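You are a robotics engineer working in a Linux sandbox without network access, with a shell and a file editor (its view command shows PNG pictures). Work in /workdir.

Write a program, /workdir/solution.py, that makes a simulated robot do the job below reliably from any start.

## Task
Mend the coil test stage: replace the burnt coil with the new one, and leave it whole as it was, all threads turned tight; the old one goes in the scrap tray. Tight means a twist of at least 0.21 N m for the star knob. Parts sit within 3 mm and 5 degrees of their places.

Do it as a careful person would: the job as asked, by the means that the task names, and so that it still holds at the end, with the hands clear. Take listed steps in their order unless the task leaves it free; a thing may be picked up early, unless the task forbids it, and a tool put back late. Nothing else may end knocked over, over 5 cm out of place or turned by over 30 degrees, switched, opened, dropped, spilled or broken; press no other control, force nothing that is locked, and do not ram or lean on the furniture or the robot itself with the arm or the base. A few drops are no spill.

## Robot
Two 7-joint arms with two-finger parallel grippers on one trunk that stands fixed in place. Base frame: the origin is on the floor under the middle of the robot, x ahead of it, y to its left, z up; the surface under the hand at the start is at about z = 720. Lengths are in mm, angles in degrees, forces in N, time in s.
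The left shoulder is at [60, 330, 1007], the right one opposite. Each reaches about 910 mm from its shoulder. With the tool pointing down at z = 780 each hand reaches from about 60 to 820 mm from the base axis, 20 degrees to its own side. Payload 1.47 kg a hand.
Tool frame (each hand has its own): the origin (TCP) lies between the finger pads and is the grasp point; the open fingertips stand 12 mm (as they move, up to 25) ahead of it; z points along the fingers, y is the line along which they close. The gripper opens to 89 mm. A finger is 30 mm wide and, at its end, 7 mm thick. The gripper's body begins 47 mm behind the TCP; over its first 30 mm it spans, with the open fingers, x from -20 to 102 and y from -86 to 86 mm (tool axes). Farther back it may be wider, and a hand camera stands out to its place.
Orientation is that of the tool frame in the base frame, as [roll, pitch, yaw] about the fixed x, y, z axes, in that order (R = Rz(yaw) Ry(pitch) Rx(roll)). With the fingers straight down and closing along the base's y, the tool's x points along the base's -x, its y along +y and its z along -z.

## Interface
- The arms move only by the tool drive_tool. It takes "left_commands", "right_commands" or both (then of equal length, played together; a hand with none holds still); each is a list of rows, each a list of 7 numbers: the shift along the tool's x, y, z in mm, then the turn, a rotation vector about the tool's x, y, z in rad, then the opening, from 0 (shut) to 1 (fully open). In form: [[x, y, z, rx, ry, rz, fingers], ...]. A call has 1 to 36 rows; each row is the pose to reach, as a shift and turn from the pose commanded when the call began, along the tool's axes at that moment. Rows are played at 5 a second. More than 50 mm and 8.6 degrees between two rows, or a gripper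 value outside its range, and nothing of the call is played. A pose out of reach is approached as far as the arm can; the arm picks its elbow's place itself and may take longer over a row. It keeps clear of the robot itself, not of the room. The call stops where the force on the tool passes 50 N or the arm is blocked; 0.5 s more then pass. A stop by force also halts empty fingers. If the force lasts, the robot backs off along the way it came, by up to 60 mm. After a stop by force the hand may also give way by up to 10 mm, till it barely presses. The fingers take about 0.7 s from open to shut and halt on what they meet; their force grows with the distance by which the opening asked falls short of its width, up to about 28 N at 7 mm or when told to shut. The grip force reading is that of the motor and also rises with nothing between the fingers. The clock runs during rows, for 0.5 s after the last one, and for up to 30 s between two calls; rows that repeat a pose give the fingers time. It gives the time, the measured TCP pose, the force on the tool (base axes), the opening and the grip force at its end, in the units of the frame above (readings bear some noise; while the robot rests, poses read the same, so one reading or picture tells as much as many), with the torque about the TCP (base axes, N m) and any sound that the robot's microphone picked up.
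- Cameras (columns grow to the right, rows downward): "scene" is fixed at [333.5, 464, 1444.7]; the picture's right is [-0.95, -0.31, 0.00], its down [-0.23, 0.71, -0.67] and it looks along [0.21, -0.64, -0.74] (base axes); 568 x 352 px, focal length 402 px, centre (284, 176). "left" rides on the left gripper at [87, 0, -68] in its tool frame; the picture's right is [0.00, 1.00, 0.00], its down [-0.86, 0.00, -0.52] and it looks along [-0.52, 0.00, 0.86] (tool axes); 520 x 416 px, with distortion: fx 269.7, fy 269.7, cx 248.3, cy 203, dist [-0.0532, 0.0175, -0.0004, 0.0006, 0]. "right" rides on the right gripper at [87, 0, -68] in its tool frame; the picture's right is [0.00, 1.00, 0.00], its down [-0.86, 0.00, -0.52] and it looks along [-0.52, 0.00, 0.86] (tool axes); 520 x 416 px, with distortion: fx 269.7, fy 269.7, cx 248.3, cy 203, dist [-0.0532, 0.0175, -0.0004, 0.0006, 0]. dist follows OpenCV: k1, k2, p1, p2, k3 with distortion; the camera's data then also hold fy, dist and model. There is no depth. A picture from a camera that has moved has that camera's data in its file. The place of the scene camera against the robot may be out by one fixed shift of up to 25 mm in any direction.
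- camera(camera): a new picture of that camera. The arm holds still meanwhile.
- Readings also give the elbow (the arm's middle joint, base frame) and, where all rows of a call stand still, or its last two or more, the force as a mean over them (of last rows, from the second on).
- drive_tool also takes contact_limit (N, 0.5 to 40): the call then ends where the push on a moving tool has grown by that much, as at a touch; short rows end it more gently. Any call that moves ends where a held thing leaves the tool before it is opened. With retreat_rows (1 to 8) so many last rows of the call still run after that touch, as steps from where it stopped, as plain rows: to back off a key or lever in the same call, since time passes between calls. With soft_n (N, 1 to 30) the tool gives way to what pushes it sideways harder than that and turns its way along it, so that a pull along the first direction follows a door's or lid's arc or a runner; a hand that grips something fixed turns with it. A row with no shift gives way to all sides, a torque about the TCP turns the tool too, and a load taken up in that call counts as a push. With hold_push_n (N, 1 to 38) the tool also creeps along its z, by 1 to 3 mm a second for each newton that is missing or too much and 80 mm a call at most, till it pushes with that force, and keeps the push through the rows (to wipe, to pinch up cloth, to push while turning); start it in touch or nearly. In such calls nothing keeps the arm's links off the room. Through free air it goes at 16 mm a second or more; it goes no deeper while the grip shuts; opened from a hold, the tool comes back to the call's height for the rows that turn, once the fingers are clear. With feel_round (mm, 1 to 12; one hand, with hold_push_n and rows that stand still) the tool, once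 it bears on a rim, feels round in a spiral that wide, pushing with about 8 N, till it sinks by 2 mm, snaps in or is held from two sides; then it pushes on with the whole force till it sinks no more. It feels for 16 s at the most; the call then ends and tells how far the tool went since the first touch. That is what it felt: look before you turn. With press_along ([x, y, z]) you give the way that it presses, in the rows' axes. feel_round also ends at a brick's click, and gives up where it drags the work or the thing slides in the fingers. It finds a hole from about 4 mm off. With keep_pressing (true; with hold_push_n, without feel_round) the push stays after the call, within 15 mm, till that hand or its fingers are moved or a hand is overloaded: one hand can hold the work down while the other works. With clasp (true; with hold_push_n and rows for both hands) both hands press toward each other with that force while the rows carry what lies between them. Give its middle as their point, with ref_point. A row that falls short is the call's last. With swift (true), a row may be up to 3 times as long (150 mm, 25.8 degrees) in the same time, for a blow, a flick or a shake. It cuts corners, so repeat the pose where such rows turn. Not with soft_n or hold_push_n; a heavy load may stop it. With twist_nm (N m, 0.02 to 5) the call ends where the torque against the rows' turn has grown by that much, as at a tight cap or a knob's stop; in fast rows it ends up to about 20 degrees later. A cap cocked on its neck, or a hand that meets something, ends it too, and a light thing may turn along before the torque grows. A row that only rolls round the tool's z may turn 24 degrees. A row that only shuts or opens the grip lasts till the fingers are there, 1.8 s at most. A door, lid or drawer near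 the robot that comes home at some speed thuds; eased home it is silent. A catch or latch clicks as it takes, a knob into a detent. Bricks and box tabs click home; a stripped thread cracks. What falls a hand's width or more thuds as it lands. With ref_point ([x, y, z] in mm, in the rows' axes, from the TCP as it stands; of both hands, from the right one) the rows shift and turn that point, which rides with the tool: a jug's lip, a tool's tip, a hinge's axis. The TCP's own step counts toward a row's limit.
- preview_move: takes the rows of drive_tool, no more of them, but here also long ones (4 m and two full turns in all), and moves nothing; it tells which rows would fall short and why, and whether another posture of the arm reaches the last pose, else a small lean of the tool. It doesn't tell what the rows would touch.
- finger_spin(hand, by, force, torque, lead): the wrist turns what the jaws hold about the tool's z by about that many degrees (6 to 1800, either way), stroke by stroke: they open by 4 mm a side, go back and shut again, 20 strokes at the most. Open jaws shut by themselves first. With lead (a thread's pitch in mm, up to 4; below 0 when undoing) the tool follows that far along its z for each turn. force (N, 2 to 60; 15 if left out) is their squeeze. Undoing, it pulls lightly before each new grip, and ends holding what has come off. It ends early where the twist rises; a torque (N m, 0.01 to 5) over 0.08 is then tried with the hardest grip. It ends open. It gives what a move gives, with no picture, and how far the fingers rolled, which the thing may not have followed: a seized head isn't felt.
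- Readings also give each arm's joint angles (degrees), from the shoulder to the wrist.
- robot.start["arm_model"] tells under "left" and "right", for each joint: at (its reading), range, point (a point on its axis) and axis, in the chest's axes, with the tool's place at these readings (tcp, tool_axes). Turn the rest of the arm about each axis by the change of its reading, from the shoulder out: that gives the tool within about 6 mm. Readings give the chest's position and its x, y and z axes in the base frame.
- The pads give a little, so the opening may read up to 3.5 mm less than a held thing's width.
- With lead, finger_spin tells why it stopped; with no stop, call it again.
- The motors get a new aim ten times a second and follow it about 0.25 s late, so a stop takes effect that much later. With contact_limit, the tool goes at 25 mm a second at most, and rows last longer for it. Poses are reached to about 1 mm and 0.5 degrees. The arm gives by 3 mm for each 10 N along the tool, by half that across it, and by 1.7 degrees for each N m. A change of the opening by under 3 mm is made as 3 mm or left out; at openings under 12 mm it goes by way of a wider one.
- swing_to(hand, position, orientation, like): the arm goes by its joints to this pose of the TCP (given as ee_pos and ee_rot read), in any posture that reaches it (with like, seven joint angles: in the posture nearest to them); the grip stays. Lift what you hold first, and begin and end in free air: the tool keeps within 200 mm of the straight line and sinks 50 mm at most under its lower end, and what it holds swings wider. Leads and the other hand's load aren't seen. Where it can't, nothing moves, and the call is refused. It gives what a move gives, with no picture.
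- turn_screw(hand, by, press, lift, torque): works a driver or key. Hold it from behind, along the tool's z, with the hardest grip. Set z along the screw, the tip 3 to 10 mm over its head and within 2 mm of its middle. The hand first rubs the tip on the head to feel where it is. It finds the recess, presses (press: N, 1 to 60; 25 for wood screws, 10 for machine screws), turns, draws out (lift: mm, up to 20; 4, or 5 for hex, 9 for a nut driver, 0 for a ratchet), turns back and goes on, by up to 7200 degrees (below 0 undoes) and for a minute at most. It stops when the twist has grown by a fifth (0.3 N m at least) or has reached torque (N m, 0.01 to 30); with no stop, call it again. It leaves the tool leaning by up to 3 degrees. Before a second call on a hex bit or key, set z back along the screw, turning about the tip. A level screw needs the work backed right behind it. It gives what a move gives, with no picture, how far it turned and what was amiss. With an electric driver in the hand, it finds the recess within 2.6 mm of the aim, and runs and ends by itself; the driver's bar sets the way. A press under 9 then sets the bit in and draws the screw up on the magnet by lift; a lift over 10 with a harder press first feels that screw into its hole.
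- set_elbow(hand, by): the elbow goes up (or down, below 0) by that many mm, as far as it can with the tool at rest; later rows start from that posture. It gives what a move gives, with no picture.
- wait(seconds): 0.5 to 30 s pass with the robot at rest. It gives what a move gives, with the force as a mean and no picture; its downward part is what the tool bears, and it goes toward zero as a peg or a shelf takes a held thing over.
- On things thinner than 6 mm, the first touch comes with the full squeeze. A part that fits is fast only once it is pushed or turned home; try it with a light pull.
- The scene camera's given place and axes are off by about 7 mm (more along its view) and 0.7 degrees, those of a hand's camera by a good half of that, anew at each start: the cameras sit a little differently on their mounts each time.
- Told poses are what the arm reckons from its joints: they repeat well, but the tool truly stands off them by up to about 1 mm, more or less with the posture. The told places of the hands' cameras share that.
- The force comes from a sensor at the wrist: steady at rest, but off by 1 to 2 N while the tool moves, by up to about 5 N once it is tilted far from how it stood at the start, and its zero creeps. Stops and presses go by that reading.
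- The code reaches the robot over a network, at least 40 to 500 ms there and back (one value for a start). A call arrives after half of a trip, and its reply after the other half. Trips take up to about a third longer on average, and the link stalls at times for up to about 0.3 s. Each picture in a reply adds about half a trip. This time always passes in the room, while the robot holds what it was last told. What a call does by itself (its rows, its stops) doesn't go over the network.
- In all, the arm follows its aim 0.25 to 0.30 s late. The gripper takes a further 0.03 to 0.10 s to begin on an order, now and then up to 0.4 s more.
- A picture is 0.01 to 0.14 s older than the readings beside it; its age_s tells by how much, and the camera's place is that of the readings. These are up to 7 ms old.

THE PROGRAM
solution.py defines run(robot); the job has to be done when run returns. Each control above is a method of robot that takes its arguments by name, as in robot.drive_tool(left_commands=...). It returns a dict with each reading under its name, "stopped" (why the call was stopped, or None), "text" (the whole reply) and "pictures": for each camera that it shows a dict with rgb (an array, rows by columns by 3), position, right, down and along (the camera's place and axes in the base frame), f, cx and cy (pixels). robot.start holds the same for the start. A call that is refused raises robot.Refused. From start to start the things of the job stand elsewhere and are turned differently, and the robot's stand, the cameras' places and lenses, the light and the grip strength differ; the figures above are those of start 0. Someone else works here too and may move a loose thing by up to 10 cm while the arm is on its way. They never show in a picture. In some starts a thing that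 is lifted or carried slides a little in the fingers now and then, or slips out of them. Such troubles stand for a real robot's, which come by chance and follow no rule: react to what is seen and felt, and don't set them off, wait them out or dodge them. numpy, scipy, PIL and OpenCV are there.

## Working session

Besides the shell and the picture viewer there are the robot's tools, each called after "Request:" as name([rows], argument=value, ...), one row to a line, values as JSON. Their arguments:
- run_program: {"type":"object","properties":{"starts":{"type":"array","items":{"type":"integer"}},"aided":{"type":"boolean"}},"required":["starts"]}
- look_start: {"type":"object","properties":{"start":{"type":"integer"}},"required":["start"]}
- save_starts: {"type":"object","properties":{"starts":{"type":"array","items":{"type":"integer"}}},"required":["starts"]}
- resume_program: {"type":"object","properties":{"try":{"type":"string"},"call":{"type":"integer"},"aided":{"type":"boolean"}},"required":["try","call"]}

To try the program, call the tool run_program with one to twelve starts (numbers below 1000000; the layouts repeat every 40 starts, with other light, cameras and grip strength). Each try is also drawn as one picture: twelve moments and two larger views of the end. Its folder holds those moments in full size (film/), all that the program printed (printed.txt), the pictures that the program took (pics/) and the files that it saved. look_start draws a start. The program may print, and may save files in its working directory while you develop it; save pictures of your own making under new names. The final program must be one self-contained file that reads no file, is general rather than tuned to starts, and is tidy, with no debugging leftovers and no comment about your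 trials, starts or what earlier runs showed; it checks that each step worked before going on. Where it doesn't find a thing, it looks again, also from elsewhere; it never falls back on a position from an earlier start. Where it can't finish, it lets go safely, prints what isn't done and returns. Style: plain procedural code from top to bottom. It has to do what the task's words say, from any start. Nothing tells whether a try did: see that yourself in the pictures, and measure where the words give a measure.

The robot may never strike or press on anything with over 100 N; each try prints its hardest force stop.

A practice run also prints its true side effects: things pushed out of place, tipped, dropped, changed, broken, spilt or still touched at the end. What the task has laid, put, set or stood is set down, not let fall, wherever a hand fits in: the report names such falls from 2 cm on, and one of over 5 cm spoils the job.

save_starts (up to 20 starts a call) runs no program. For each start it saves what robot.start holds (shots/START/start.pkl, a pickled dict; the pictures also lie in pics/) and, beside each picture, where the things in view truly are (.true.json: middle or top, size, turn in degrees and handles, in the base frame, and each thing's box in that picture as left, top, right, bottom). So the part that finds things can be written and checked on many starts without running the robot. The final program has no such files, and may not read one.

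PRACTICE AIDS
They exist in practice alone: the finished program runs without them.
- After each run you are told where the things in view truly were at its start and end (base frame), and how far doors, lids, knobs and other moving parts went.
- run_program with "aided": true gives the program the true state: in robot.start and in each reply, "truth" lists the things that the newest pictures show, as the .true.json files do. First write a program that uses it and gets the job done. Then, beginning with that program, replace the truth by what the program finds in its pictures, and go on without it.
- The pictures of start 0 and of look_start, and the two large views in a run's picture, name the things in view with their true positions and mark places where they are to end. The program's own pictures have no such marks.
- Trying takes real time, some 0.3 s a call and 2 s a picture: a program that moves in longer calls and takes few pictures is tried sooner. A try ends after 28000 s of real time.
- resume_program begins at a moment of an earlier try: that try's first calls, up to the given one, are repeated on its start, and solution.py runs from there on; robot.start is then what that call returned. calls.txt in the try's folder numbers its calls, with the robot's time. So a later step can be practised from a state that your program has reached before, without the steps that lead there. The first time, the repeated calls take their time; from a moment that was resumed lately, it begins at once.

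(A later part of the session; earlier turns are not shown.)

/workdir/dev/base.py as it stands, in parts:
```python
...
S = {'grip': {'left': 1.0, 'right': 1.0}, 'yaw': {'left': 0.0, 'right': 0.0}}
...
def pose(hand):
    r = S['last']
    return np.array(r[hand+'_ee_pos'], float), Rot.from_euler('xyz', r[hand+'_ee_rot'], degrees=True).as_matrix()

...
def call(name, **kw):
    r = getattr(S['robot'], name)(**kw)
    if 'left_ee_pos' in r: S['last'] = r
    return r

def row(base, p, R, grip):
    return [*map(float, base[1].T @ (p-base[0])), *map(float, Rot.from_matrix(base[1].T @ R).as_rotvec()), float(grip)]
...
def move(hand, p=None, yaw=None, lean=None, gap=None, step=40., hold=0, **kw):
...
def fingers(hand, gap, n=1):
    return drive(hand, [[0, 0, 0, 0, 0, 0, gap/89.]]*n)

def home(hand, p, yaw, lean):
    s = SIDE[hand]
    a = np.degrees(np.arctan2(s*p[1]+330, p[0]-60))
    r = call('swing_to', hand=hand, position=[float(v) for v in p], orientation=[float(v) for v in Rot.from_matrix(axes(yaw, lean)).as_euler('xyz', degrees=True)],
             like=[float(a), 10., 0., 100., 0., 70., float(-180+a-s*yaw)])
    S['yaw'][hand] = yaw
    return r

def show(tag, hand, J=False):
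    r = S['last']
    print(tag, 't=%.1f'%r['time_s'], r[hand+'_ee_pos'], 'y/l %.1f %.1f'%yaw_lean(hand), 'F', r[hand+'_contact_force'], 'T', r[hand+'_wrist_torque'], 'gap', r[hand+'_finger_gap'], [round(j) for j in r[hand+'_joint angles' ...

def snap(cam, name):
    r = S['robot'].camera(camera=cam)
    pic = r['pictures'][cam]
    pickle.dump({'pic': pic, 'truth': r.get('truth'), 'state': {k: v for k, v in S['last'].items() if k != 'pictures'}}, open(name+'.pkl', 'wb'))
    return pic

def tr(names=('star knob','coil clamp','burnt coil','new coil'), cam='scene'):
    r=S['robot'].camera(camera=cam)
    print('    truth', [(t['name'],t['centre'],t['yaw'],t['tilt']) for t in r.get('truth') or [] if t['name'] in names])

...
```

View /workdir/dev/a.png

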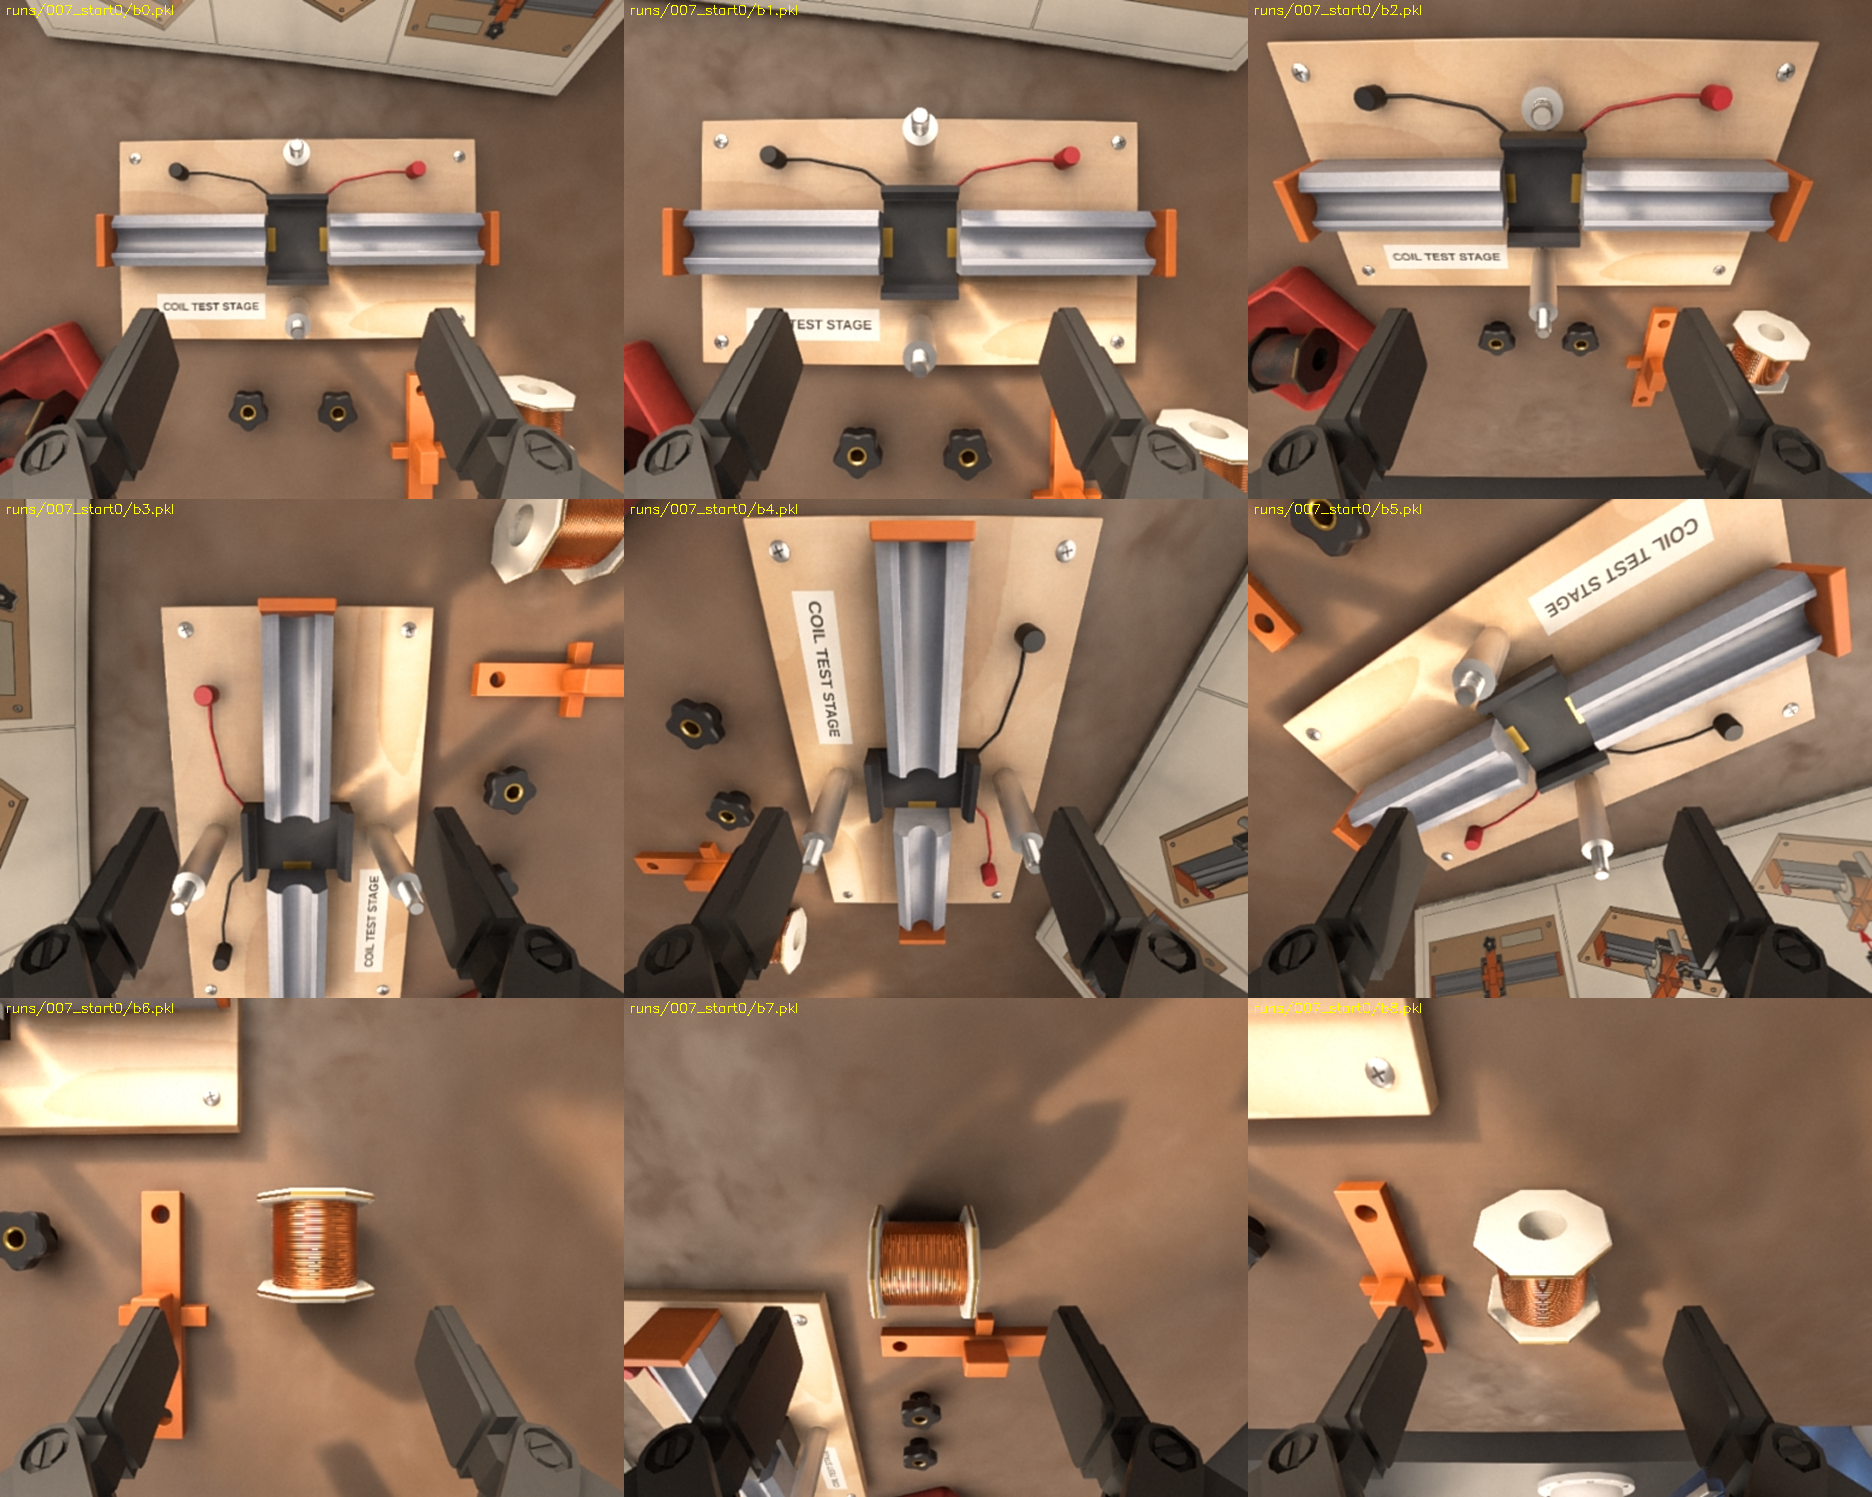

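View /workdir/dev/b.png

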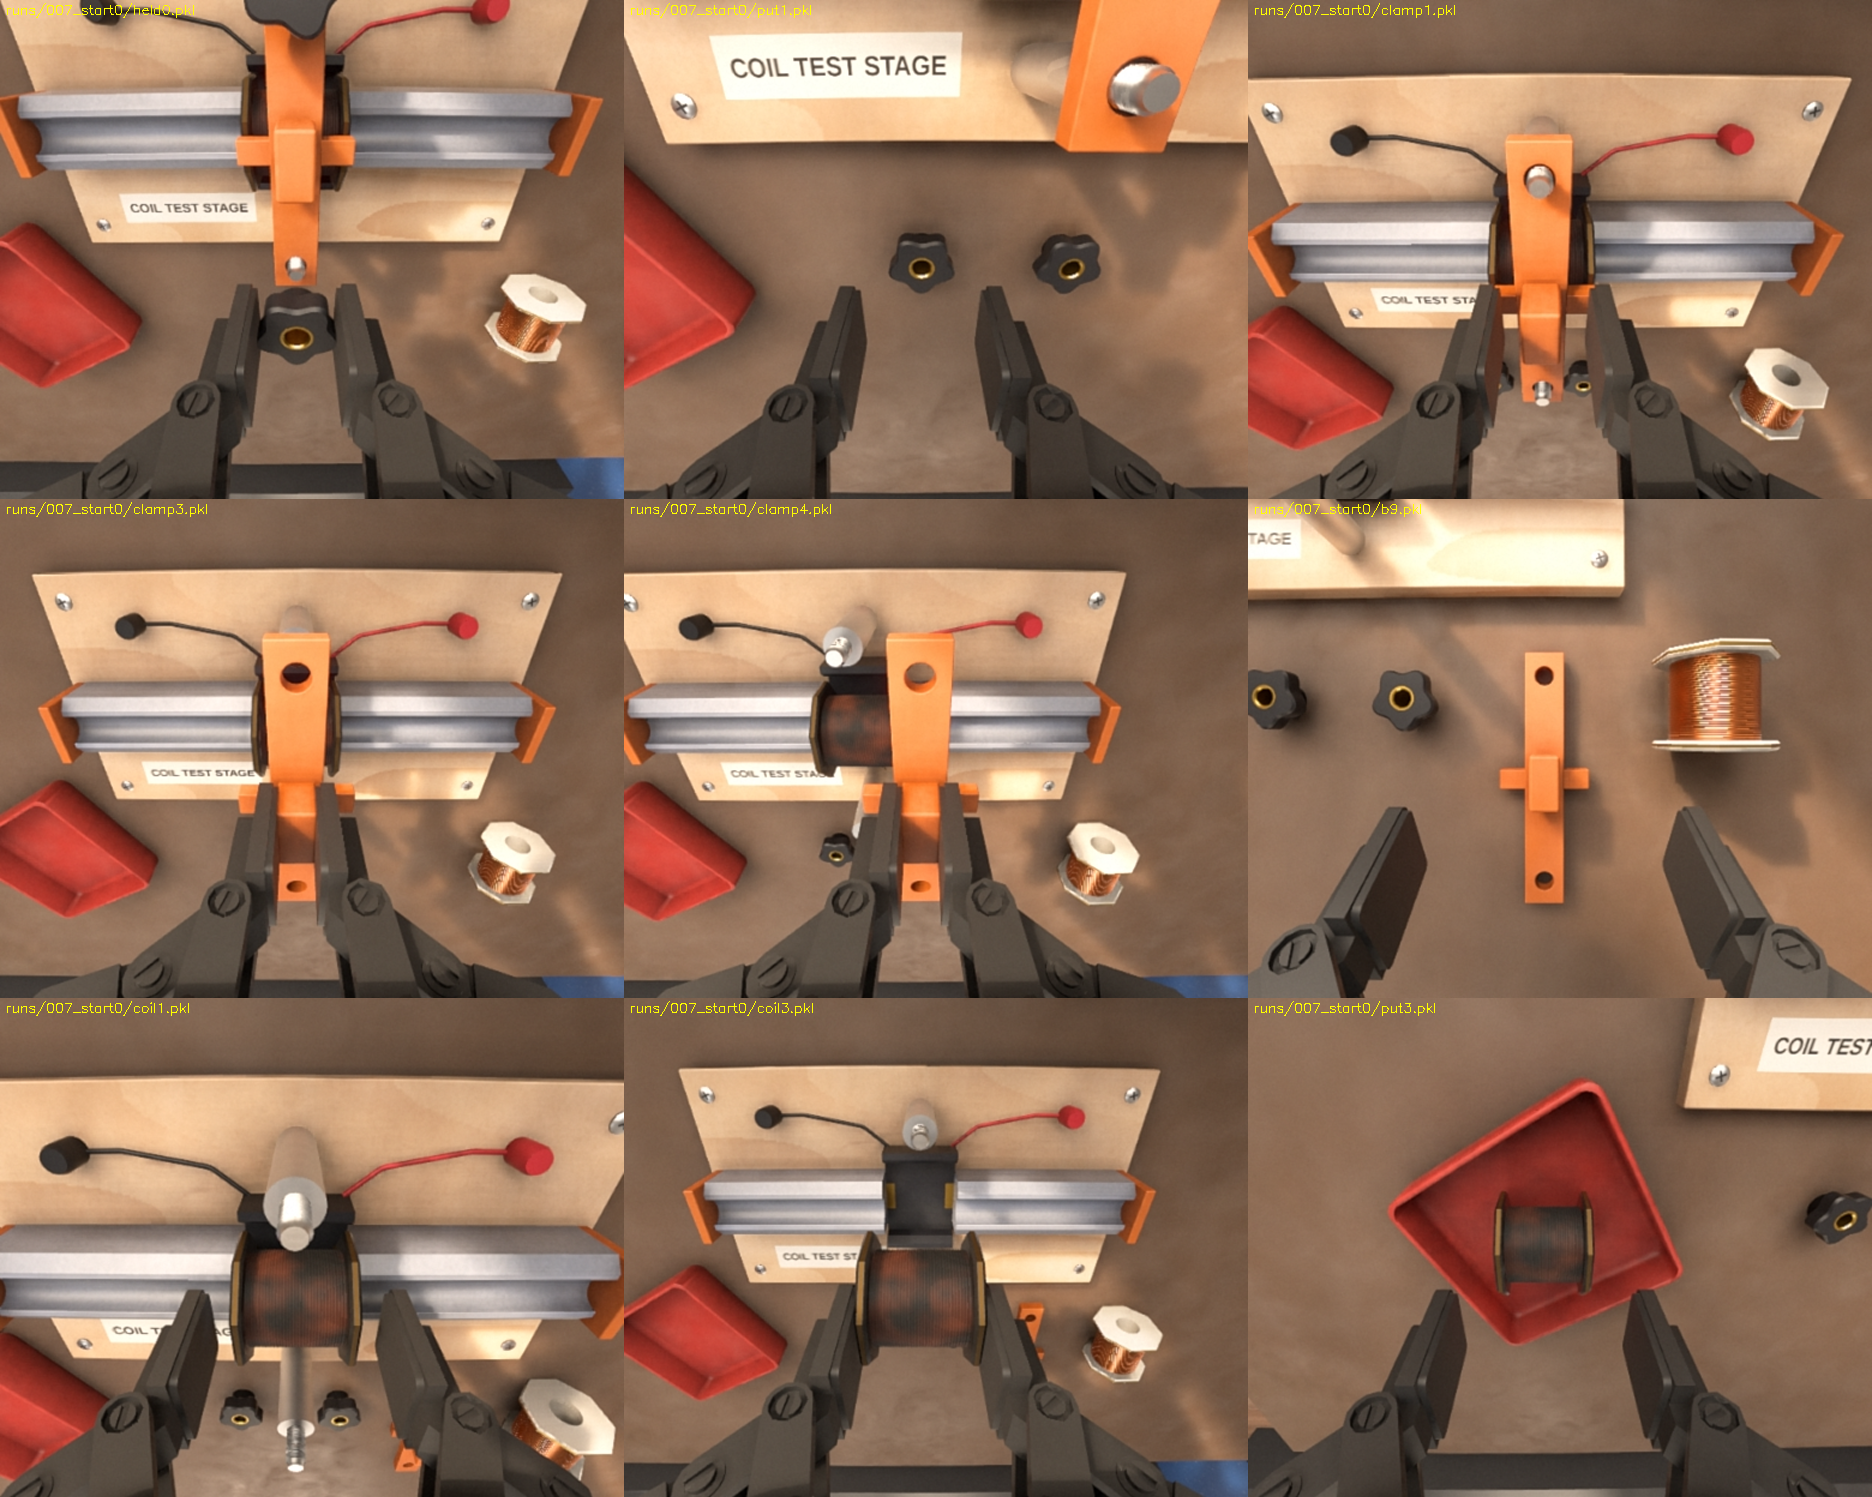

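```bash
cd /workdir; cat > dev/e5.py <<'E'
def probe(h,p,zhi,zlo,tag,lim=4,yaw=None):
    move(h,[p[0],p[1],zhi],yaw,0,hold=2); move(h,[p[0],p[1],zhi],yaw,0,hold=2)
    a=pose(h)[0]
    move(h,[p[0],p[1],zlo],step=1.5,contact_limit=lim); show(f'{tag} from {a}',h)

def run(robot):
    t0=time.time()
    S['robot']=robot; S['last']=robot.start; S['yaw']['right']=-180
    h='right'
    move(h,[478,-278,840],-270,0,gap=62)
    move(h,[478,-278,776],step=15,hold=2); fingers(h,0,2); show('grip',h); snap(h,'n0')
    move(h,[478,-278,870],step=15); move(h,[615,-100,870],-180,0,step=25); snap(h,'n1')
    for d in ((0,0),(0,1.5),(0,3),(3,0),(5,0),(0,0)):
        probe(h,(615+d[0],-100+d[1]),826,786,f'coil{d}',yaw=-180); tr(('new coil',))
        if d==(0,0): snap(h,'n2')
        last=pose(h)[0]
        if d==(0,0) and S.get('second'): break
        S['second']=True
        move(h,[last[0],last[1],826],step=10)
    fingers(h,62,2); move(h,[615,-100,870]); snap(h,'n3'); tr()
    move(h,[440,-199,870],gap=32); move(h,[440,-199,756],step=20,hold=3); fingers(h,0,2); show('grip',h); snap(h,'c0')
    move(h,[440,-199,860],step=20); move(h,[615,-100,860],step=25)
    for d in ((0,0,0),(0,1,0),(0,2,0),(0,3,0),(2,0,0),(0,0,2),(0,0,0)):
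        probe(h,(615+d[0],-100+d[1]),843,818,f'clamp{d}',lim=6,yaw=-180+d[2]); snap(h,f'c_{d[0]}{d[1]}{d[2]}')
        last=pose(h)[0]
        if d==(0,0,0) and S.get('third'): break
        S['third']=True
        move(h,[last[0],last[1],843],step=5)
    fingers(h,32,2); move(h,[615,-100,870]); tr()
    move(h,[480,-130,870],gap=44); move(h,[480,-130,750],step=20,hold=3); fingers(h,0,2); show('grip',h); snap(h,'k0')
    move(h,[480,-130,860],step=20); move(h,[562,-100,860],-50,step=25)
    for d in ((0,0),(1,0),(2,0),(3,0),(4,0),(0,0)):
        probe(h,(562+d[0],-100+d[1]),842,824,f'knob{d}',lim=4,yaw=-50); tr(('star knob',))
        last=pose(h)[0]
        if d==(0,0) and S.get('fourth'): break
        S['fourth']=True
        move(h,[last[0],last[1],842],step=5,contact_limit=6); show('   up',h)
    print('real',time.time()-t0)
E
cat dev/base.py dev/e5.py > solution.py
```

```text
(no output)
```

Request:
resume_program(try="runs/007_start0", call=191, aided=true)

```text
start 0: the program ran to its end; ended at 530 s after 126 calls; force stops 0; side effects: cs knob0 is still touched; picture: runs/008_start0/film.png
truly, at the start (base frame, mm): new coil middle [478.0, -278.0, 745.0], turned -180.0 degrees; coil clamp middle [615.0, -100.0, 799.0], turned -90.0 degrees; star knob middle [562.0, -100.0, 803.0], turned -90.0 degrees; star knob middle [668.0, -100.0, 803.0], turned -90.0 degrees; burnt coil middle [615.0, -100.0, 761.0], turned -90.0 degrees; scrap top [473.0, 105.0, 724.0], turned -60.0 degrees; terminal block middle [545.0, -515.0, 741.0], turned -90.0 degrees; scrap tray middle [473.0, 105.0, 735.0], turned -60.0 degrees; blue relay middle [615.0, -515.0, 744.0], turned -90.0 degrees; blue relay middle [545.0, -575.0, 744.0], turned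 0.0 degrees; left parts holder middle [580.0, -545.0, 728.0], turned -90.0 degrees; yellow fuse middle [615.0, -575.0, 741.0], turned 0.0 degrees
truly, at the end (base frame, mm): 
0) from [ 594.2 -109.6  842.7] t=463.8 [594.2, -109.7, 842.7] y/l -187.5 -2.2 F [1.5, -0.5, 11.0] T [0.06, 0.36, 0.02] gap 13.9  
clamp(2, 0, 0) from [ 594.1 -109.6  842.6] t=469.0 [594.4, -109.2, 842.3] y/l -187.0 -2.4 F [0.2, 0.3, 0.2] T [-0.02, 0.01, 0.0] gap 13.9  stopped in row 5 (right hand): the force on the tool changed by as much as was asked; the 
clamp(0, 0, 2) from [ 594.8 -109.9  843. ] t=474.1 [595.0, -108.8, 842.1] y/l -186.6 -2.5 F [1.2, 0.5, 3.7] T [-0.04, 0.06, -0.02] gap 13.9  
clamp(0, 0, 0) from [ 594.9 -108.7  842.2] t=479.4 [594.7, -109.1, 842.2] y/l -186.6 -2.5 F [0.7, 0.2, 0.8] T [-0.04, 0.07, 0.0] gap 13.9  stopped in row 5 (right hand): the force on the tool changed by as much as was asked; the 
    truth [('new coil', [622.0, -103.0, 769.0], -72.0, 57), ('coil clamp', [594.0, -112.0, 812.0], -97.0, 23), ('star knob', [480.0, -130.0, 729.0], -180.0, 0), ('burnt coil', [474.0, 105.0, 749.0], -90.0, 0)]
grip t=489.1 [479.6, -127.9, 752.8] y/l -186.5 -2.4 F [0.2, 0.5, 4.7] T [-0.08, 0.08, 0.01] gap 30.5  
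knob(0, 0) from [ 520.7 -114.   858.7] t=500.3 [524.6, -110.5, 850.6] y/l -114.9 -3.3 F [0.2, 0.3, -0.3] T [-0.04, 0.01, 0.02] gap 30.5  
    truth []
   up t=501.9 [524.6, -110.7, 841.8] y/l -115.0 -3.2 F [0.4, 0.3, -0.2] T [-0.05, 0.04, 0.02] gap 30.5  
knob(1, 0) from [ 523.3 -110.   841.9] t=505.8 [526.2, -109.1, 839.5] y/l -114.7 -3.6 F [0.2, 0.2, -0.3] T [-0.02, 0.02, 0.02] gap 30.5  
    truth []
   up t=507.3 [525.6, -109.5, 841.5] y/l -114.8 -3.6 F [0.4, 0.2, -0.2] T [-0.02, 0.04, 0.02] gap 30.5  
knob(2, 0) from [ 524.9 -108.4  841.4] t=511.4 [527.2, -107.4, 839.2] y/l -114.7 -3.6 F [0.5, 0.3, -0.4] T [-0.03, 0.06, 0.01] gap 30.5  
    truth []
   up t=513.9 [527.5, -107.7, 841.7] y/l -115.0 -3.8 F [0.4, 0.2, -0.4] T [-0.03, 0.04, 0.02] gap 30.5  
knob(3, 0) from [ 525.9 -107.6  841.5] t=518.6 [528.4, -106.3, 839.5] y/l -115.0 -4.1 F [0.2, 0.3, -0.1] T [-0.04, 0.02, 0.01] gap 30.5  
    truth []
   up t=520.2 [528.5, -106.3, 841.6] y/l -115.0 -4.1 F [0.4, 0.3, -0.2] T [-0.04, 0.04, 0.01] gap 30.5  
knob(4, 0) from [ 527.1 -105.8  841.3] t=523.9 [528.9, -105.2, 839.7] y/l -115.5 -4.5 F [0.3, 0.2, -0.3] T [-0.03, 0.03, 0.01] gap 30.5  
    truth []
   up t=525.4 [528.7, -105.3, 841.9] y/l -115.5 -4.5 F [0.3, 0.2, -0.2] T [-0.03, 0.04, 0.01] gap 30.5  
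knob(0, 0) from [ 527.8 -105.6  841.3] t=529.3 [528.7, -104.7, 838.9] y/l -115.0 -4.5 F [0.3, 0.3, -0.2] T [-0.04, 0.03, 0.02] gap 29.5  
    truth []
real 148.72253346443176
```

```bash
cd /workdir; ls runs; cat runs/008*/printed.txt | cut -c1-190; tail -1 runs/008*/calls.txt
```

```text
002_start1
004_start0
005_start0
006_start0
007_start0
008_start0
grip t=377.4 [477.2, -278.7, 776.0] y/l -269.7 0.3 F [0.1, 0.3, 0.0] T [-0.04, 0.01, 0.02] gap 43.9  
coil(0, 0) from [ 591.8 -126.9  868.3] t=399.0 [595.7, -115.5, 826.1] y/l -193.5 -1.6 F [0.3, 0.4, -1.8] T [-0.05, 0.03, 0.0] gap 43.9  
    truth [('new coil', [597.0, -115.0, 788.0], -104.0, 3)]
coil(0, 1.5) from [ 595.6 -114.7  825.8] t=405.1 [595.6, -114.6, 824.1] y/l -192.1 -1.6 F [0.0, 0.3, -0.4] T [-0.07, 0.01, 0.01] gap 43.9  stopped in row 5 (right hand): the force on the too
    truth [('new coil', [597.0, -115.0, 786.0], -102.0, 3)]
coil(0, 3) from [ 595.3 -113.6  825.4] t=410.5 [595.1, -112.8, 824.3] y/l -191.1 -1.5 F [0.3, 0.4, 0.2] T [-0.06, 0.01, 0.0] gap 43.9  stopped in row 5 (right hand): the force on the tool ch
    truth [('new coil', [596.0, -112.0, 786.0], -101.0, 2)]
coil(3, 0) from [ 594.9 -112.7  824.3] t=415.8 [594.9, -112.5, 824.2] y/l -190.6 -1.6 F [0.3, 0.7, 0.3] T [-0.09, 0.03, 0.01] gap 43.9  stopped in row 4 (right hand): the force on the tool c
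    truth [('new coil', [596.0, -112.0, 786.0], -101.0, 3)]
coil(5, 0) from [ 595.1 -112.3  826.1] t=421.1 [595.2, -112.1, 824.3] y/l -190.1 -1.7 F [0.2, 0.5, 0.2] T [-0.09, 0.0, 0.01] gap 43.9  stopped in row 5 (right hand): the force on the tool ch
    truth [('new coil', [597.0, -112.0, 786.0], -100.0, 3)]
coil(0, 0) from [ 595.8 -111.9  825.5] t=426.4 [595.9, -112.1, 824.3] y/l -189.6 -1.9 F [0.3, -0.3, 0.2] T [-0.09, -0.02, 0.0] gap 43.9  stopped in row 5 (right hand): the force on the tool 
    truth [('new coil', [597.0, -112.0, 786.0], -100.0, 3)]
    truth [('new coil', [622.0, -103.0, 769.0], -71.0, 57), ('coil clamp', [440.0, -199.0, 733.0], -90.0, 0), ('star knob', [480.0, -130.0, 729.0], -180.0, 0), ('star knob', [481.0, -61.0, 7
grip t=438.5 [439.2, -200.0, 754.8] y/l -189.6 -2.0 F [0.2, 0.5, 0.0] T [-0.05, 0.03, 0.0] gap 13.9  
clamp(0, 0, 0) from [ 592.  -112.4  859.6] t=447.6 [593.3, -112.0, 852.9] y/l -189.1 -2.5 F [0.2, 0.3, -0.4] T [-0.04, 0.01, 0.0] gap 13.9  
clamp(0, 1, 0) from [ 594.5 -110.2  843.1] t=453.0 [594.3, -109.9, 842.8] y/l -187.9 -2.5 F [0.2, -0.2, 4.1] T [-0.01, 0.19, 0.01] gap 13.9  
clamp(0, 2, 0) from [ 594.6 -109.7  842.6] t=458.1 [594.0, -109.9, 842.6] y/l -187.5 -2.2 F [1.3, 0.7, 7.0] T [0.04, 0.22, -0.01] gap 13.9  
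clamp(0, 3, 0) from [ 594.2 -109.6  842.7] t=463.8 [594.2, -109.7, 842.7] y/l -187.5 -2.2 F [1.5, -0.5, 11.0] T [0.06, 0.36, 0.02] gap 13.9  
clamp(2, 0, 0) from [ 594.1 -109.6  842.6] t=469.0 [594.4, -109.2, 842.3] y/l -187.0 -2.4 F [0.2, 0.3, 0.2] T [-0.02, 0.01, 0.0] gap 13.9  stopped in row 5 (right hand): the force on the too
clamp(0, 0, 2) from [ 594.8 -109.9  843. ] t=474.1 [595.0, -108.8, 842.1] y/l -186.6 -2.5 F [1.2, 0.5, 3.7] T [-0.04, 0.06, -0.02] gap 13.9  
clamp(0, 0, 0) from [ 594.9 -108.7  842.2] t=479.4 [594.7, -109.1, 842.2] y/l -186.6 -2.5 F [0.7, 0.2, 0.8] T [-0.04, 0.07, 0.0] gap 13.9  stopped in row 5 (right hand): the force on the too
    truth [('new coil', [622.0, -103.0, 769.0], -72.0, 57), ('coil clamp', [594.0, -112.0, 812.0], -97.0, 23), ('star knob', [480.0, -130.0, 729.0], -180.0, 0), ('burnt coil', [474.0, 105.0,
grip t=489.1 [479.6, -127.9, 752.8] y/l -186.5 -2.4 F [0.2, 0.5, 4.7] T [-0.08, 0.08, 0.01] gap 30.5  
knob(0, 0) from [ 520.7 -114.   858.7] t=500.3 [524.6, -110.5, 850.6] y/l -114.9 -3.3 F [0.2, 0.3, -0.3] T [-0.04, 0.01, 0.02] gap 30.5  
    truth []
   up t=501.9 [524.6, -110.7, 841.8] y/l -115.0 -3.2 F [0.4, 0.3, -0.2] T [-0.05, 0.04, 0.02] gap 30.5  
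knob(1, 0) from [ 523.3 -110.   841.9] t=505.8 [526.2, -109.1, 839.5] y/l -114.7 -3.6 F [0.2, 0.2, -0.3] T [-0.02, 0.02, 0.02] gap 30.5  
    truth []
   up t=507.3 [525.6, -109.5, 841.5] y/l -114.8 -3.6 F [0.4, 0.2, -0.2] T [-0.02, 0.04, 0.02] gap 30.5  
knob(2, 0) from [ 524.9 -108.4  841.4] t=511.4 [527.2, -107.4, 839.2] y/l -114.7 -3.6 F [0.5, 0.3, -0.4] T [-0.03, 0.06, 0.01] gap 30.5  
    truth []
   up t=513.9 [527.5, -107.7, 841.7] y/l -115.0 -3.8 F [0.4, 0.2, -0.4] T [-0.03, 0.04, 0.02] gap 30.5  
knob(3, 0) from [ 525.9 -107.6  841.5] t=518.6 [528.4, -106.3, 839.5] y/l -115.0 -4.1 F [0.2, 0.3, -0.1] T [-0.04, 0.02, 0.01] gap 30.5  
    truth []
   up t=520.2 [528.5, -106.3, 841.6] y/l -115.0 -4.1 F [0.4, 0.3, -0.2] T [-0.04, 0.04, 0.01] gap 30.5  
knob(4, 0) from [ 527.1 -105.8  841.3] t=523.9 [528.9, -105.2, 839.7] y/l -115.5 -4.5 F [0.3, 0.2, -0.3] T [-0.03, 0.03, 0.01] gap 30.5  
    truth []
   up t=525.4 [528.7, -105.3, 841.9] y/l -115.5 -4.5 F [0.3, 0.2, -0.2] T [-0.03, 0.04, 0.01] gap 30.5  
knob(0, 0) from [ 527.8 -105.6  841.3] t=529.3 [528.7, -104.7, 838.9] y/l -115.0 -4.5 F [0.3, 0.3, -0.2] T [-0.04, 0.03, 0.02] gap 29.5  
    truth []
real 148.72253346443176
317 529.5 s camera
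```

```bash
cd /workdir; python3 - <<'E'
import pickle,glob
for f in [f'runs/007_start0/b{i}.pkl' for i in range(12)]+['runs/008_start0/'+n+'.pkl' for n in ('n0','n1','n2','c0','k0')]:
    s=pickle.load(open(f,'rb'))['state']
    print(f[-8:],s['right_ee_pos'],s['right_joint angles'],{k:str(v)[:200] for k,v in s.items() if not k.startswith(('left_','right_','chest','truth','text','time'))})
E
```

```text
0/b0.pkl [574.0, -99.6, 878.5] [10.2, 12.5, 14.3, 126.6, -50.7, 19.1, 69.0] {'stopped': 'None', "right joints allow a turn about the tool's z of": '[110.0, -250.0]'}
0/b1.pkl [575.2, -99.8, 830.6] [14.2, 19.1, 8.7, 125.0, -64.6, 15.3, 81.6] {'stopped': 'None', "right joints allow a turn about the tool's z of": '[190.0, -260.0]'}
0/b2.pkl [600.2, -100.2, 850.3] [-1.9, 32.8, 30.1, 96.5, -19.1, 55.7, 35.1] {'stopped': 'None', "right joints allow a turn about the tool's z of": '[150.0, -230.0]'}
0/b3.pkl [615.6, -140.2, 830.6] [20.2, 37.6, 6.7, 87.1, -24.2, 66.6, 127.6] {'stopped': 'None', "right joints allow a turn about the tool's z of": '[50.0, -320.0]'}
0/b4.pkl [614.9, -60.1, 828.9] [-7.4, 46.6, 45.5, 86.7, -35.8, 62.1, -43.8] {'stopped': 'None', "right joints allow a turn about the tool's z of": '[260.0, -140.0]'}
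0/b5.pkl [615.0, -100.2, 830.5] [-19.0, 49.1, 55.9, 91.1, -44.2, 64.3, -101.9] {'stopped': 'None', "right joints allow a turn about the tool's z of": '[330.0, -80.0]'}
0/b6.pkl [440.1, -269.8, 789.7] [-17.5, 8.5, 40.7, 165.6, 38.8, -27.0, -18.7] {'stopped': 'None', "right joints allow a turn about the tool's z of": '[260.0, -170.0]'}
0/b7.pkl [478.5, -277.5, 800.2] [-18.5, 35.6, 36.2, 104.4, 153.0, -48.6, -59.2] {'stopped': 'None', "right joints allow a turn about the tool's z of": '[250.0, -150.0]'}
0/b8.pkl [477.3, -278.3, 790.0] [-28.5, 55.2, 57.2, 94.9, 135.1, -67.8, -137.5] {'stopped': 'None', "right joints allow a turn about the tool's z of": '[340.0, -50.0]'}
0/b9.pkl [420.1, -199.8, 790.1] [4.3, 11.7, 38.2, 159.9, 63.8, -30.1, -26.1] {'stopped': 'None', "right joints allow a turn about the tool's z of": '[240.0, -160.0]'}
/b10.pkl [440.0, -200.5, 780.1] [-20.8, 35.2, 43.8, 112.8, 157.9, -39.0, -56.2] {'stopped': 'None', "right joints allow a turn about the tool's z of": '[240.0, -160.0]'}
/b11.pkl [449.8, -94.7, 779.5] [22.9, 27.5, 31.5, 134.8, 87.6, -36.8, -45.7] {'stopped': 'None', "right joints allow a turn about the tool's z of": '[220.0, -130.0]'}
0/n0.pkl [477.2, -278.7, 776.0] [-16.9, 38.0, 34.1, 104.7, 151.9, -46.2, -58.8] {'stopped': 'None', "right joints allow a turn about the tool's z of": '[250.0, -150.0]'}
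0/n1.pkl [590.7, -130.4, 871.7] [11.5, 74.3, 62.9, 26.4, 120.5, -92.3, -130.1] {'stopped': 'None', 'right hand out of reach, approached as far as the arm can': 'row 11 (row 11: joint 6 at its end (1 is at the shoulder); short by 20.0 mm and 7.0 degrees)', "right joints allow a turn about the tool's z of": '[310.0, -50.0]'}
0/n2.pkl [595.9, -112.1, 824.3] [11.6, 84.2, 90.9, 27.9, 90.5, -94.3, -130.9] {'stopped': "stopped in row 5 (right hand): the force on the tool changed by as much as was asked; the commanded pose now lies on the row's line, as far along as the tool got", 'right hand out of reach, approached as far as the arm can': 'row 5 (row 5: joint 6 at its end (1 is at the shoulder); short by 3.0 mm and 0.0 degrees)', "right joints allow a turn about the tool's z of": '[310.0, -40.0]', 'stopped in row 5 (right hand)': "the force on the tool changed by as much as was asked; the commanded pose now lies on the row's line, as far along as the tool got"}
0/c0.pkl [439.2, -200.0, 754.8] [-31.0, 62.8, 74.2, 119.0, 106.1, -64.3, -89.5] {'stopped': 'None', "right joints allow a turn about the tool's z of": '[320.0, -90.0]'}
0/k0.pkl [479.6, -127.9, 752.8] [-15.1, 66.9, 69.8, 100.2, 108.4, -67.2, -95.8] {'stopped': 'None', "right joints allow a turn about the tool's z of": '[310.0, -80.0]'}
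```

```bash
cd /workdir; python3 - <<'E'
s=open('dev/base.py').read()
s=s.replace("""    if 'left_ee_pos' in r: S['last'] = r
""","""    if 'left_ee_pos' in r: S['last'] = r
    for k in r:
        if 'out of reach' in k: print('!!!', k, r[k])
""")
open('dev/base.py','w').write(s)
s=open('dev/e5.py').read()
s=s.replace("    move(h,[478,-278,840],-270,0,gap=62)","    move(h,[450,-95,920]); home(h,[478,-200,920],-180,0); show('home',h,True)\n    move(h,[478,-278,840],-270,0,gap=62)")
open('dev/e5.py','w').write(s)
E
cat dev/base.py dev/e5.py > solution.py
```

```text
(no output)
```

Request:
resume_program(try="runs/007_start0", call=191, aided=true)

```text
start 0: the program ran to its end; ended at 578 s after 122 calls; force stops 0; side effects: cs knob0 is still touched; picture: runs/009_start0/film.png
truly, at the start (base frame, mm): new coil middle [478.0, -278.0, 745.0], turned -180.0 degrees; coil clamp middle [615.0, -100.0, 799.0], turned -90.0 degrees; star knob middle [562.0, -100.0, 803.0], turned -90.0 degrees; star knob middle [668.0, -100.0, 803.0], turned -90.0 degrees; burnt coil middle [615.0, -100.0, 761.0], turned -90.0 degrees; scrap top [473.0, 105.0, 724.0], turned -60.0 degrees; terminal block middle [545.0, -515.0, 741.0], turned -90.0 degrees; scrap tray middle [473.0, 105.0, 735.0], turned -60.0 degrees; blue relay middle [615.0, -515.0, 744.0], turned -90.0 degrees; blue relay middle [545.0, -575.0, 744.0], turned 0.0 degrees; left parts holder middle [580.0, -545.0, 728.0], turned -90.0 degrees; yellow fuse middle [615.0, -575.0, 741.0], turned 0.0 degrees
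truly, at the end (base frame, mm): new coil middle [614.0, -100.0, 761.0], turned -90.0 degrees; coil clamp middle [615.0, -100.0, 799.0], turned -90.0 degrees; star knob middle [562.0, -100.0, 810.0], turned -50.0 degrees; star knob middle [481.0, -61.0, 729.0], turned 179.0 degrees; burnt coil middle [474.0, 105.0, 749.0], turned -90.0 degrees; scrap top [473.0, 105.0, 724.0], turned -60.0 degrees; scrap tray middle [473.0, 105.0, 735.0], turned -60.0 degrees; leaflet middle [853.0, -115.0, 853.0], turned -97.0 degrees; red magnet middle [465.0, 450.0, 730.0], turned -90.0 degrees; blue magnet middle [480.0, 505.0, 730.0], turned -90.0 degrees; terminal block middle [545.0, -515.0, 741.0], turned -90.0 degrees; blue relay middle [615.0, -515.0, 744.0], turned -90.0 degrees; bearing bridge middle [475.0, 710.0, 727.0], turned -87.0 degrees
.0, -61.0, 729.0], 179.0, 0)]
   up t=543.5 [562.7, -100.4, 831.6] y/l -49.9 -0.3 F [0.4, 0.0, 0.2] T [-0.01, 0.05, 0.0] gap 29.3  stopped in row 3 (right hand): the force on the tool changed by as much as was asked; the 
knob(1, 0) from [ 563.3 -100.1  842.7] t=549.0 [562.5, -100.2, 831.6] y/l -49.9 0.1 F [0.1, -0.2, -0.1] T [-0.04, 0.07, 0.0] gap 29.3  stopped in row 9 (right hand): the force on the tool changed by as much as was asked; the 
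    truth [('star knob', [562.0, -100.0, 810.0], -50.0, 0), ('star knob', [481.0, -61.0, 729.0], 179.0, 0)]
   up t=550.8 [562.7, -100.0, 831.9] y/l -49.9 0.2 F [0.2, 0.4, -0.2] T [-0.04, 0.0, 0.01] gap 29.5  stopped in row 3 (right hand): the force on the tool changed by as much as was asked; the 
knob(2, 0) from [ 564.  -100.   842.1] t=556.0 [562.8, -100.4, 831.4] y/l -50.4 -0.4 F [-1.0, 0.4, -1.8] T [-0.1, -0.05, 0.02] gap 29.5  stopped in row 8 (right hand): the force on the tool changed by as much as was asked; the 
    truth [('star knob', [562.0, -100.0, 810.0], -50.0, 0), ('star knob', [481.0, -61.0, 729.0], 179.0, 0)]
   up t=557.9 [564.5, -100.3, 843.7] y/l -50.4 -0.5 F [0.2, 0.2, -0.2] T [-0.04, 0.01, 0.02] gap 29.5  
knob(3, 0) from [ 565.7 -100.1  841.8] t=563.2 [565.4, -99.9, 832.0] y/l -49.8 0.1 F [0.1, 0.4, 0.2] T [-0.04, 0.0, 0.02] gap 29.5  stopped in row 9 (right hand): the force on the tool changed by as much as was asked; the 
    truth [('star knob', [565.0, -100.0, 811.0], -49.0, 1), ('star knob', [481.0, -61.0, 729.0], 179.0, 0)]
   up t=564.9 [563.4, -100.0, 831.9] y/l -49.8 -0.0 F [-2.8, -1.2, 0.4] T [-0.07, 0.12, 0.01] gap 29.5  stopped in row 2 (right hand): the force on the tool changed by as much as was asked; the 
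knob(4, 0) from [566.4 -99.9 841.5] t=570.3 [565.8, -99.8, 831.9] y/l -49.8 0.1 F [0.5, 0.2, 0.1] T [-0.02, 0.03, 0.02] gap 29.5  stopped in row 9 (right hand): the force on the tool changed by as much as was asked; the 
    truth [('star knob', [565.0, -100.0, 811.0], -49.0, 0), ('star knob', [481.0, -61.0, 729.0], 179.0, 0)]
   up t=572.1 [565.6, -100.2, 842.0] y/l -49.8 0.1 F [0.1, 0.4, -0.4] T [-0.07, 0.03, 0.01] gap 29.5  
knob(0, 0) from [561.5 -99.7 841.9] t=577.7 [562.8, -100.3, 831.1] y/l -50.4 -0.3 F [0.7, 0.0, 0.1] T [0.01, 0.03, 0.02] gap 29.5  stopped in row 9 (right hand): the force on the tool changed by as much as was asked; the 
    truth [('star knob', [562.0, -100.0, 810.0], -50.0, 0), ('star knob', [481.0, -61.0, 729.0], 179.0, 0)]
real 174.04446005821228
```

```bash
cd /workdir; cat runs/009*/printed.txt | cut -c1-170; tail -1 runs/009*/calls.txt
```

```text
home t=375.6 [478.7, -200.2, 920.5] y/l -179.9 -0.2 F [0.4, 0.3, -0.2] T [-0.04, 0.04, 0.01] gap 88.8 [5, -3, 12, 128, 1, 54, 16] 
grip t=382.9 [478.1, -278.5, 775.9] y/l -270.1 0.1 F [0.3, 0.3, -0.2] T [-0.05, 0.05, 0.01] gap 43.9  
coil(0, 0) from [ 614.4 -100.   826.2] t=398.5 [616.4, -99.5, 791.8] y/l -179.9 -0.2 F [0.3, 0.6, -0.1] T [-0.09, 0.04, 0.02] gap 43.9  stopped in row 27 (right hand): th
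    truth [('new coil', [615.0, -100.0, 761.0], -90.0, 0)]
coil(0, 1.5) from [614.7 -98.5 825.7] t=406.6 [614.9, -99.1, 815.6] y/l -180.4 -0.2 F [0.2, 0.2, -1.7] T [-0.08, -0.01, 0.01] gap 43.9  stopped in row 10 (right hand): th
    truth [('new coil', [614.0, -99.0, 785.0], -90.0, 0)]
coil(0, 3) from [614.9 -97.5 826. ] t=413.8 [615.6, -97.3, 816.9] y/l -179.9 -0.2 F [0.6, 0.4, -0.1] T [0.0, 0.04, 0.0] gap 43.9  stopped in row 9 (right hand): the force
    truth [('new coil', [614.0, -97.0, 786.0], -90.0, 0)]
coil(3, 0) from [ 618.5 -100.   825.5] t=424.3 [618.5, -100.0, 791.7] y/l -179.9 0.3 F [0.1, 0.2, 0.5] T [0.0, 0.02, 0.02] gap 43.9  stopped in row 26 (right hand): the f
    truth [('new coil', [617.0, -100.0, 761.0], -90.0, 0)]
coil(5, 0) from [ 620.1 -100.2  825.9] t=435.4 [620.8, -99.3, 791.6] y/l -179.9 0.2 F [0.7, 0.3, -0.3] T [0.02, -0.02, 0.0] gap 43.9  stopped in row 26 (right hand): the 
    truth [('new coil', [619.0, -99.0, 761.0], -90.0, 0)]
coil(0, 0) from [614.3 -99.6 825.5] t=446.4 [615.2, -99.6, 791.7] y/l -179.9 -0.0 F [0.2, 0.2, -1.7] T [-0.02, 0.01, 0.01] gap 43.9  stopped in row 26 (right hand): the f
    truth [('new coil', [614.0, -100.0, 761.0], -90.0, 0)]
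    truth [('new coil', [614.0, -100.0, 761.0], -90.0, 0), ('coil clamp', [440.0, -199.0, 733.0], -90.0, 0), ('star knob', [480.0, -130.0, 729.0], -180.0, 0), ('star knob
grip t=458.6 [439.5, -198.6, 756.2] y/l -180.0 0.1 F [0.4, 0.4, 0.1] T [-0.05, -0.02, 0.02] gap 13.9  
clamp(0, 0, 0) from [ 615.1 -100.   842.7] t=471.0 [615.2, -99.9, 822.6] y/l -180.0 0.1 F [0.3, 0.2, 0.3] T [-0.01, 0.03, 0.01] gap 13.9  stopped in row 17 (right hand): 
clamp(0, 1, 0) from [614.9 -99.1 843.4] t=480.5 [615.8, -98.8, 822.5] y/l -179.9 -0.0 F [0.2, 0.2, 0.4] T [-0.03, 0.0, 0.0] gap 13.9  stopped in row 17 (right hand): the 
clamp(0, 2, 0) from [614.7 -97.9 843. ] t=489.9 [615.6, -98.6, 822.6] y/l -179.9 -0.0 F [0.4, 0.4, -0.1] T [-0.05, 0.05, 0.01] gap 13.9  stopped in row 17 (right hand): t
clamp(0, 3, 0) from [614.1 -96.4 843.1] t=497.4 [614.9, -96.6, 838.1] y/l -179.9 -0.0 F [0.5, 0.4, 0.4] T [-0.04, 0.04, 0.01] gap 13.9  stopped in row 8 (right hand): the
clamp(2, 0, 0) from [ 617.3 -100.2  842.4] t=504.1 [617.6, -99.4, 838.2] y/l -179.9 -0.0 F [0.4, 0.4, 0.2] T [-0.05, 0.03, 0.02] gap 13.9  stopped in row 8 (right hand): 
clamp(0, 0, 2) from [614.6 -99.1 842.3] t=510.8 [615.1, -100.0, 837.7] y/l -178.3 0.3 F [0.1, 0.4, 0.4] T [-0.03, 0.02, -0.04] gap 13.9  stopped in row 8 (right hand): th
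clamp(0, 0, 0) from [ 614.8 -100.   843. ] t=519.8 [615.4, -99.8, 822.7] y/l -180.2 -0.1 F [0.2, 0.2, 0.7] T [-0.04, 0.09, 0.02] gap 13.9  stopped in row 17 (right hand):
    truth [('new coil', [614.0, -100.0, 761.0], -90.0, 0), ('coil clamp', [615.0, -100.0, 799.0], -90.0, 0), ('star knob', [480.0, -130.0, 729.0], -180.0, 0), ('burnt coi
grip t=529.5 [479.8, -129.3, 750.2] y/l -180.2 -0.1 F [0.2, 0.4, -0.1] T [-0.05, 0.02, 0.01] gap 29.3  
knob(0, 0) from [ 562.5 -100.2  842.1] t=541.8 [562.7, -100.3, 831.6] y/l -49.9 -0.3 F [0.9, -0.1, 0.1] T [-0.01, 0.03, 0.01] gap 29.3  stopped in row 9 (right hand): the
    truth [('star knob', [562.0, -100.0, 810.0], -50.0, 0), ('star knob', [481.0, -61.0, 729.0], 179.0, 0)]
   up t=543.5 [562.7, -100.4, 831.6] y/l -49.9 -0.3 F [0.4, 0.0, 0.2] T [-0.01, 0.05, 0.0] gap 29.3  stopped in row 3 (right hand): the force on the tool changed by as mu
knob(1, 0) from [ 563.3 -100.1  842.7] t=549.0 [562.5, -100.2, 831.6] y/l -49.9 0.1 F [0.1, -0.2, -0.1] T [-0.04, 0.07, 0.0] gap 29.3  stopped in row 9 (right hand): the 
    truth [('star knob', [562.0, -100.0, 810.0], -50.0, 0), ('star knob', [481.0, -61.0, 729.0], 179.0, 0)]
   up t=550.8 [562.7, -100.0, 831.9] y/l -49.9 0.2 F [0.2, 0.4, -0.2] T [-0.04, 0.0, 0.01] gap 29.5  stopped in row 3 (right hand): the force on the tool changed by as mu
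knob(2, 0) from [ 564.  -100.   842.1] t=556.0 [562.8, -100.4, 831.4] y/l -50.4 -0.4 F [-1.0, 0.4, -1.8] T [-0.1, -0.05, 0.02] gap 29.5  stopped in row 8 (right hand): th
    truth [('star knob', [562.0, -100.0, 810.0], -50.0, 0), ('star knob', [481.0, -61.0, 729.0], 179.0, 0)]
   up t=557.9 [564.5, -100.3, 843.7] y/l -50.4 -0.5 F [0.2, 0.2, -0.2] T [-0.04, 0.01, 0.02] gap 29.5  
knob(3, 0) from [ 565.7 -100.1  841.8] t=563.2 [565.4, -99.9, 832.0] y/l -49.8 0.1 F [0.1, 0.4, 0.2] T [-0.04, 0.0, 0.02] gap 29.5  stopped in row 9 (right hand): the for
    truth [('star knob', [565.0, -100.0, 811.0], -49.0, 1), ('star knob', [481.0, -61.0, 729.0], 179.0, 0)]
   up t=564.9 [563.4, -100.0, 831.9] y/l -49.8 -0.0 F [-2.8, -1.2, 0.4] T [-0.07, 0.12, 0.01] gap 29.5  stopped in row 2 (right hand): the force on the tool changed by as
knob(4, 0) from [566.4 -99.9 841.5] t=570.3 [565.8, -99.8, 831.9] y/l -49.8 0.1 F [0.5, 0.2, 0.1] T [-0.02, 0.03, 0.02] gap 29.5  stopped in row 9 (right hand): the force
    truth [('star knob', [565.0, -100.0, 811.0], -49.0, 0), ('star knob', [481.0, -61.0, 729.0], 179.0, 0)]
   up t=572.1 [565.6, -100.2, 842.0] y/l -49.8 0.1 F [0.1, 0.4, -0.4] T [-0.07, 0.03, 0.01] gap 29.5  
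knob(0, 0) from [561.5 -99.7 841.9] t=577.7 [562.8, -100.3, 831.1] y/l -50.4 -0.3 F [0.7, 0.0, 0.1] T [0.01, 0.03, 0.02] gap 29.5  stopped in row 9 (right hand): the forc
    truth [('star knob', [562.0, -100.0, 810.0], -50.0, 0), ('star knob', [481.0, -61.0, 729.0], 179.0, 0)]
real 174.04446005821228
313 578.0 s camera
```

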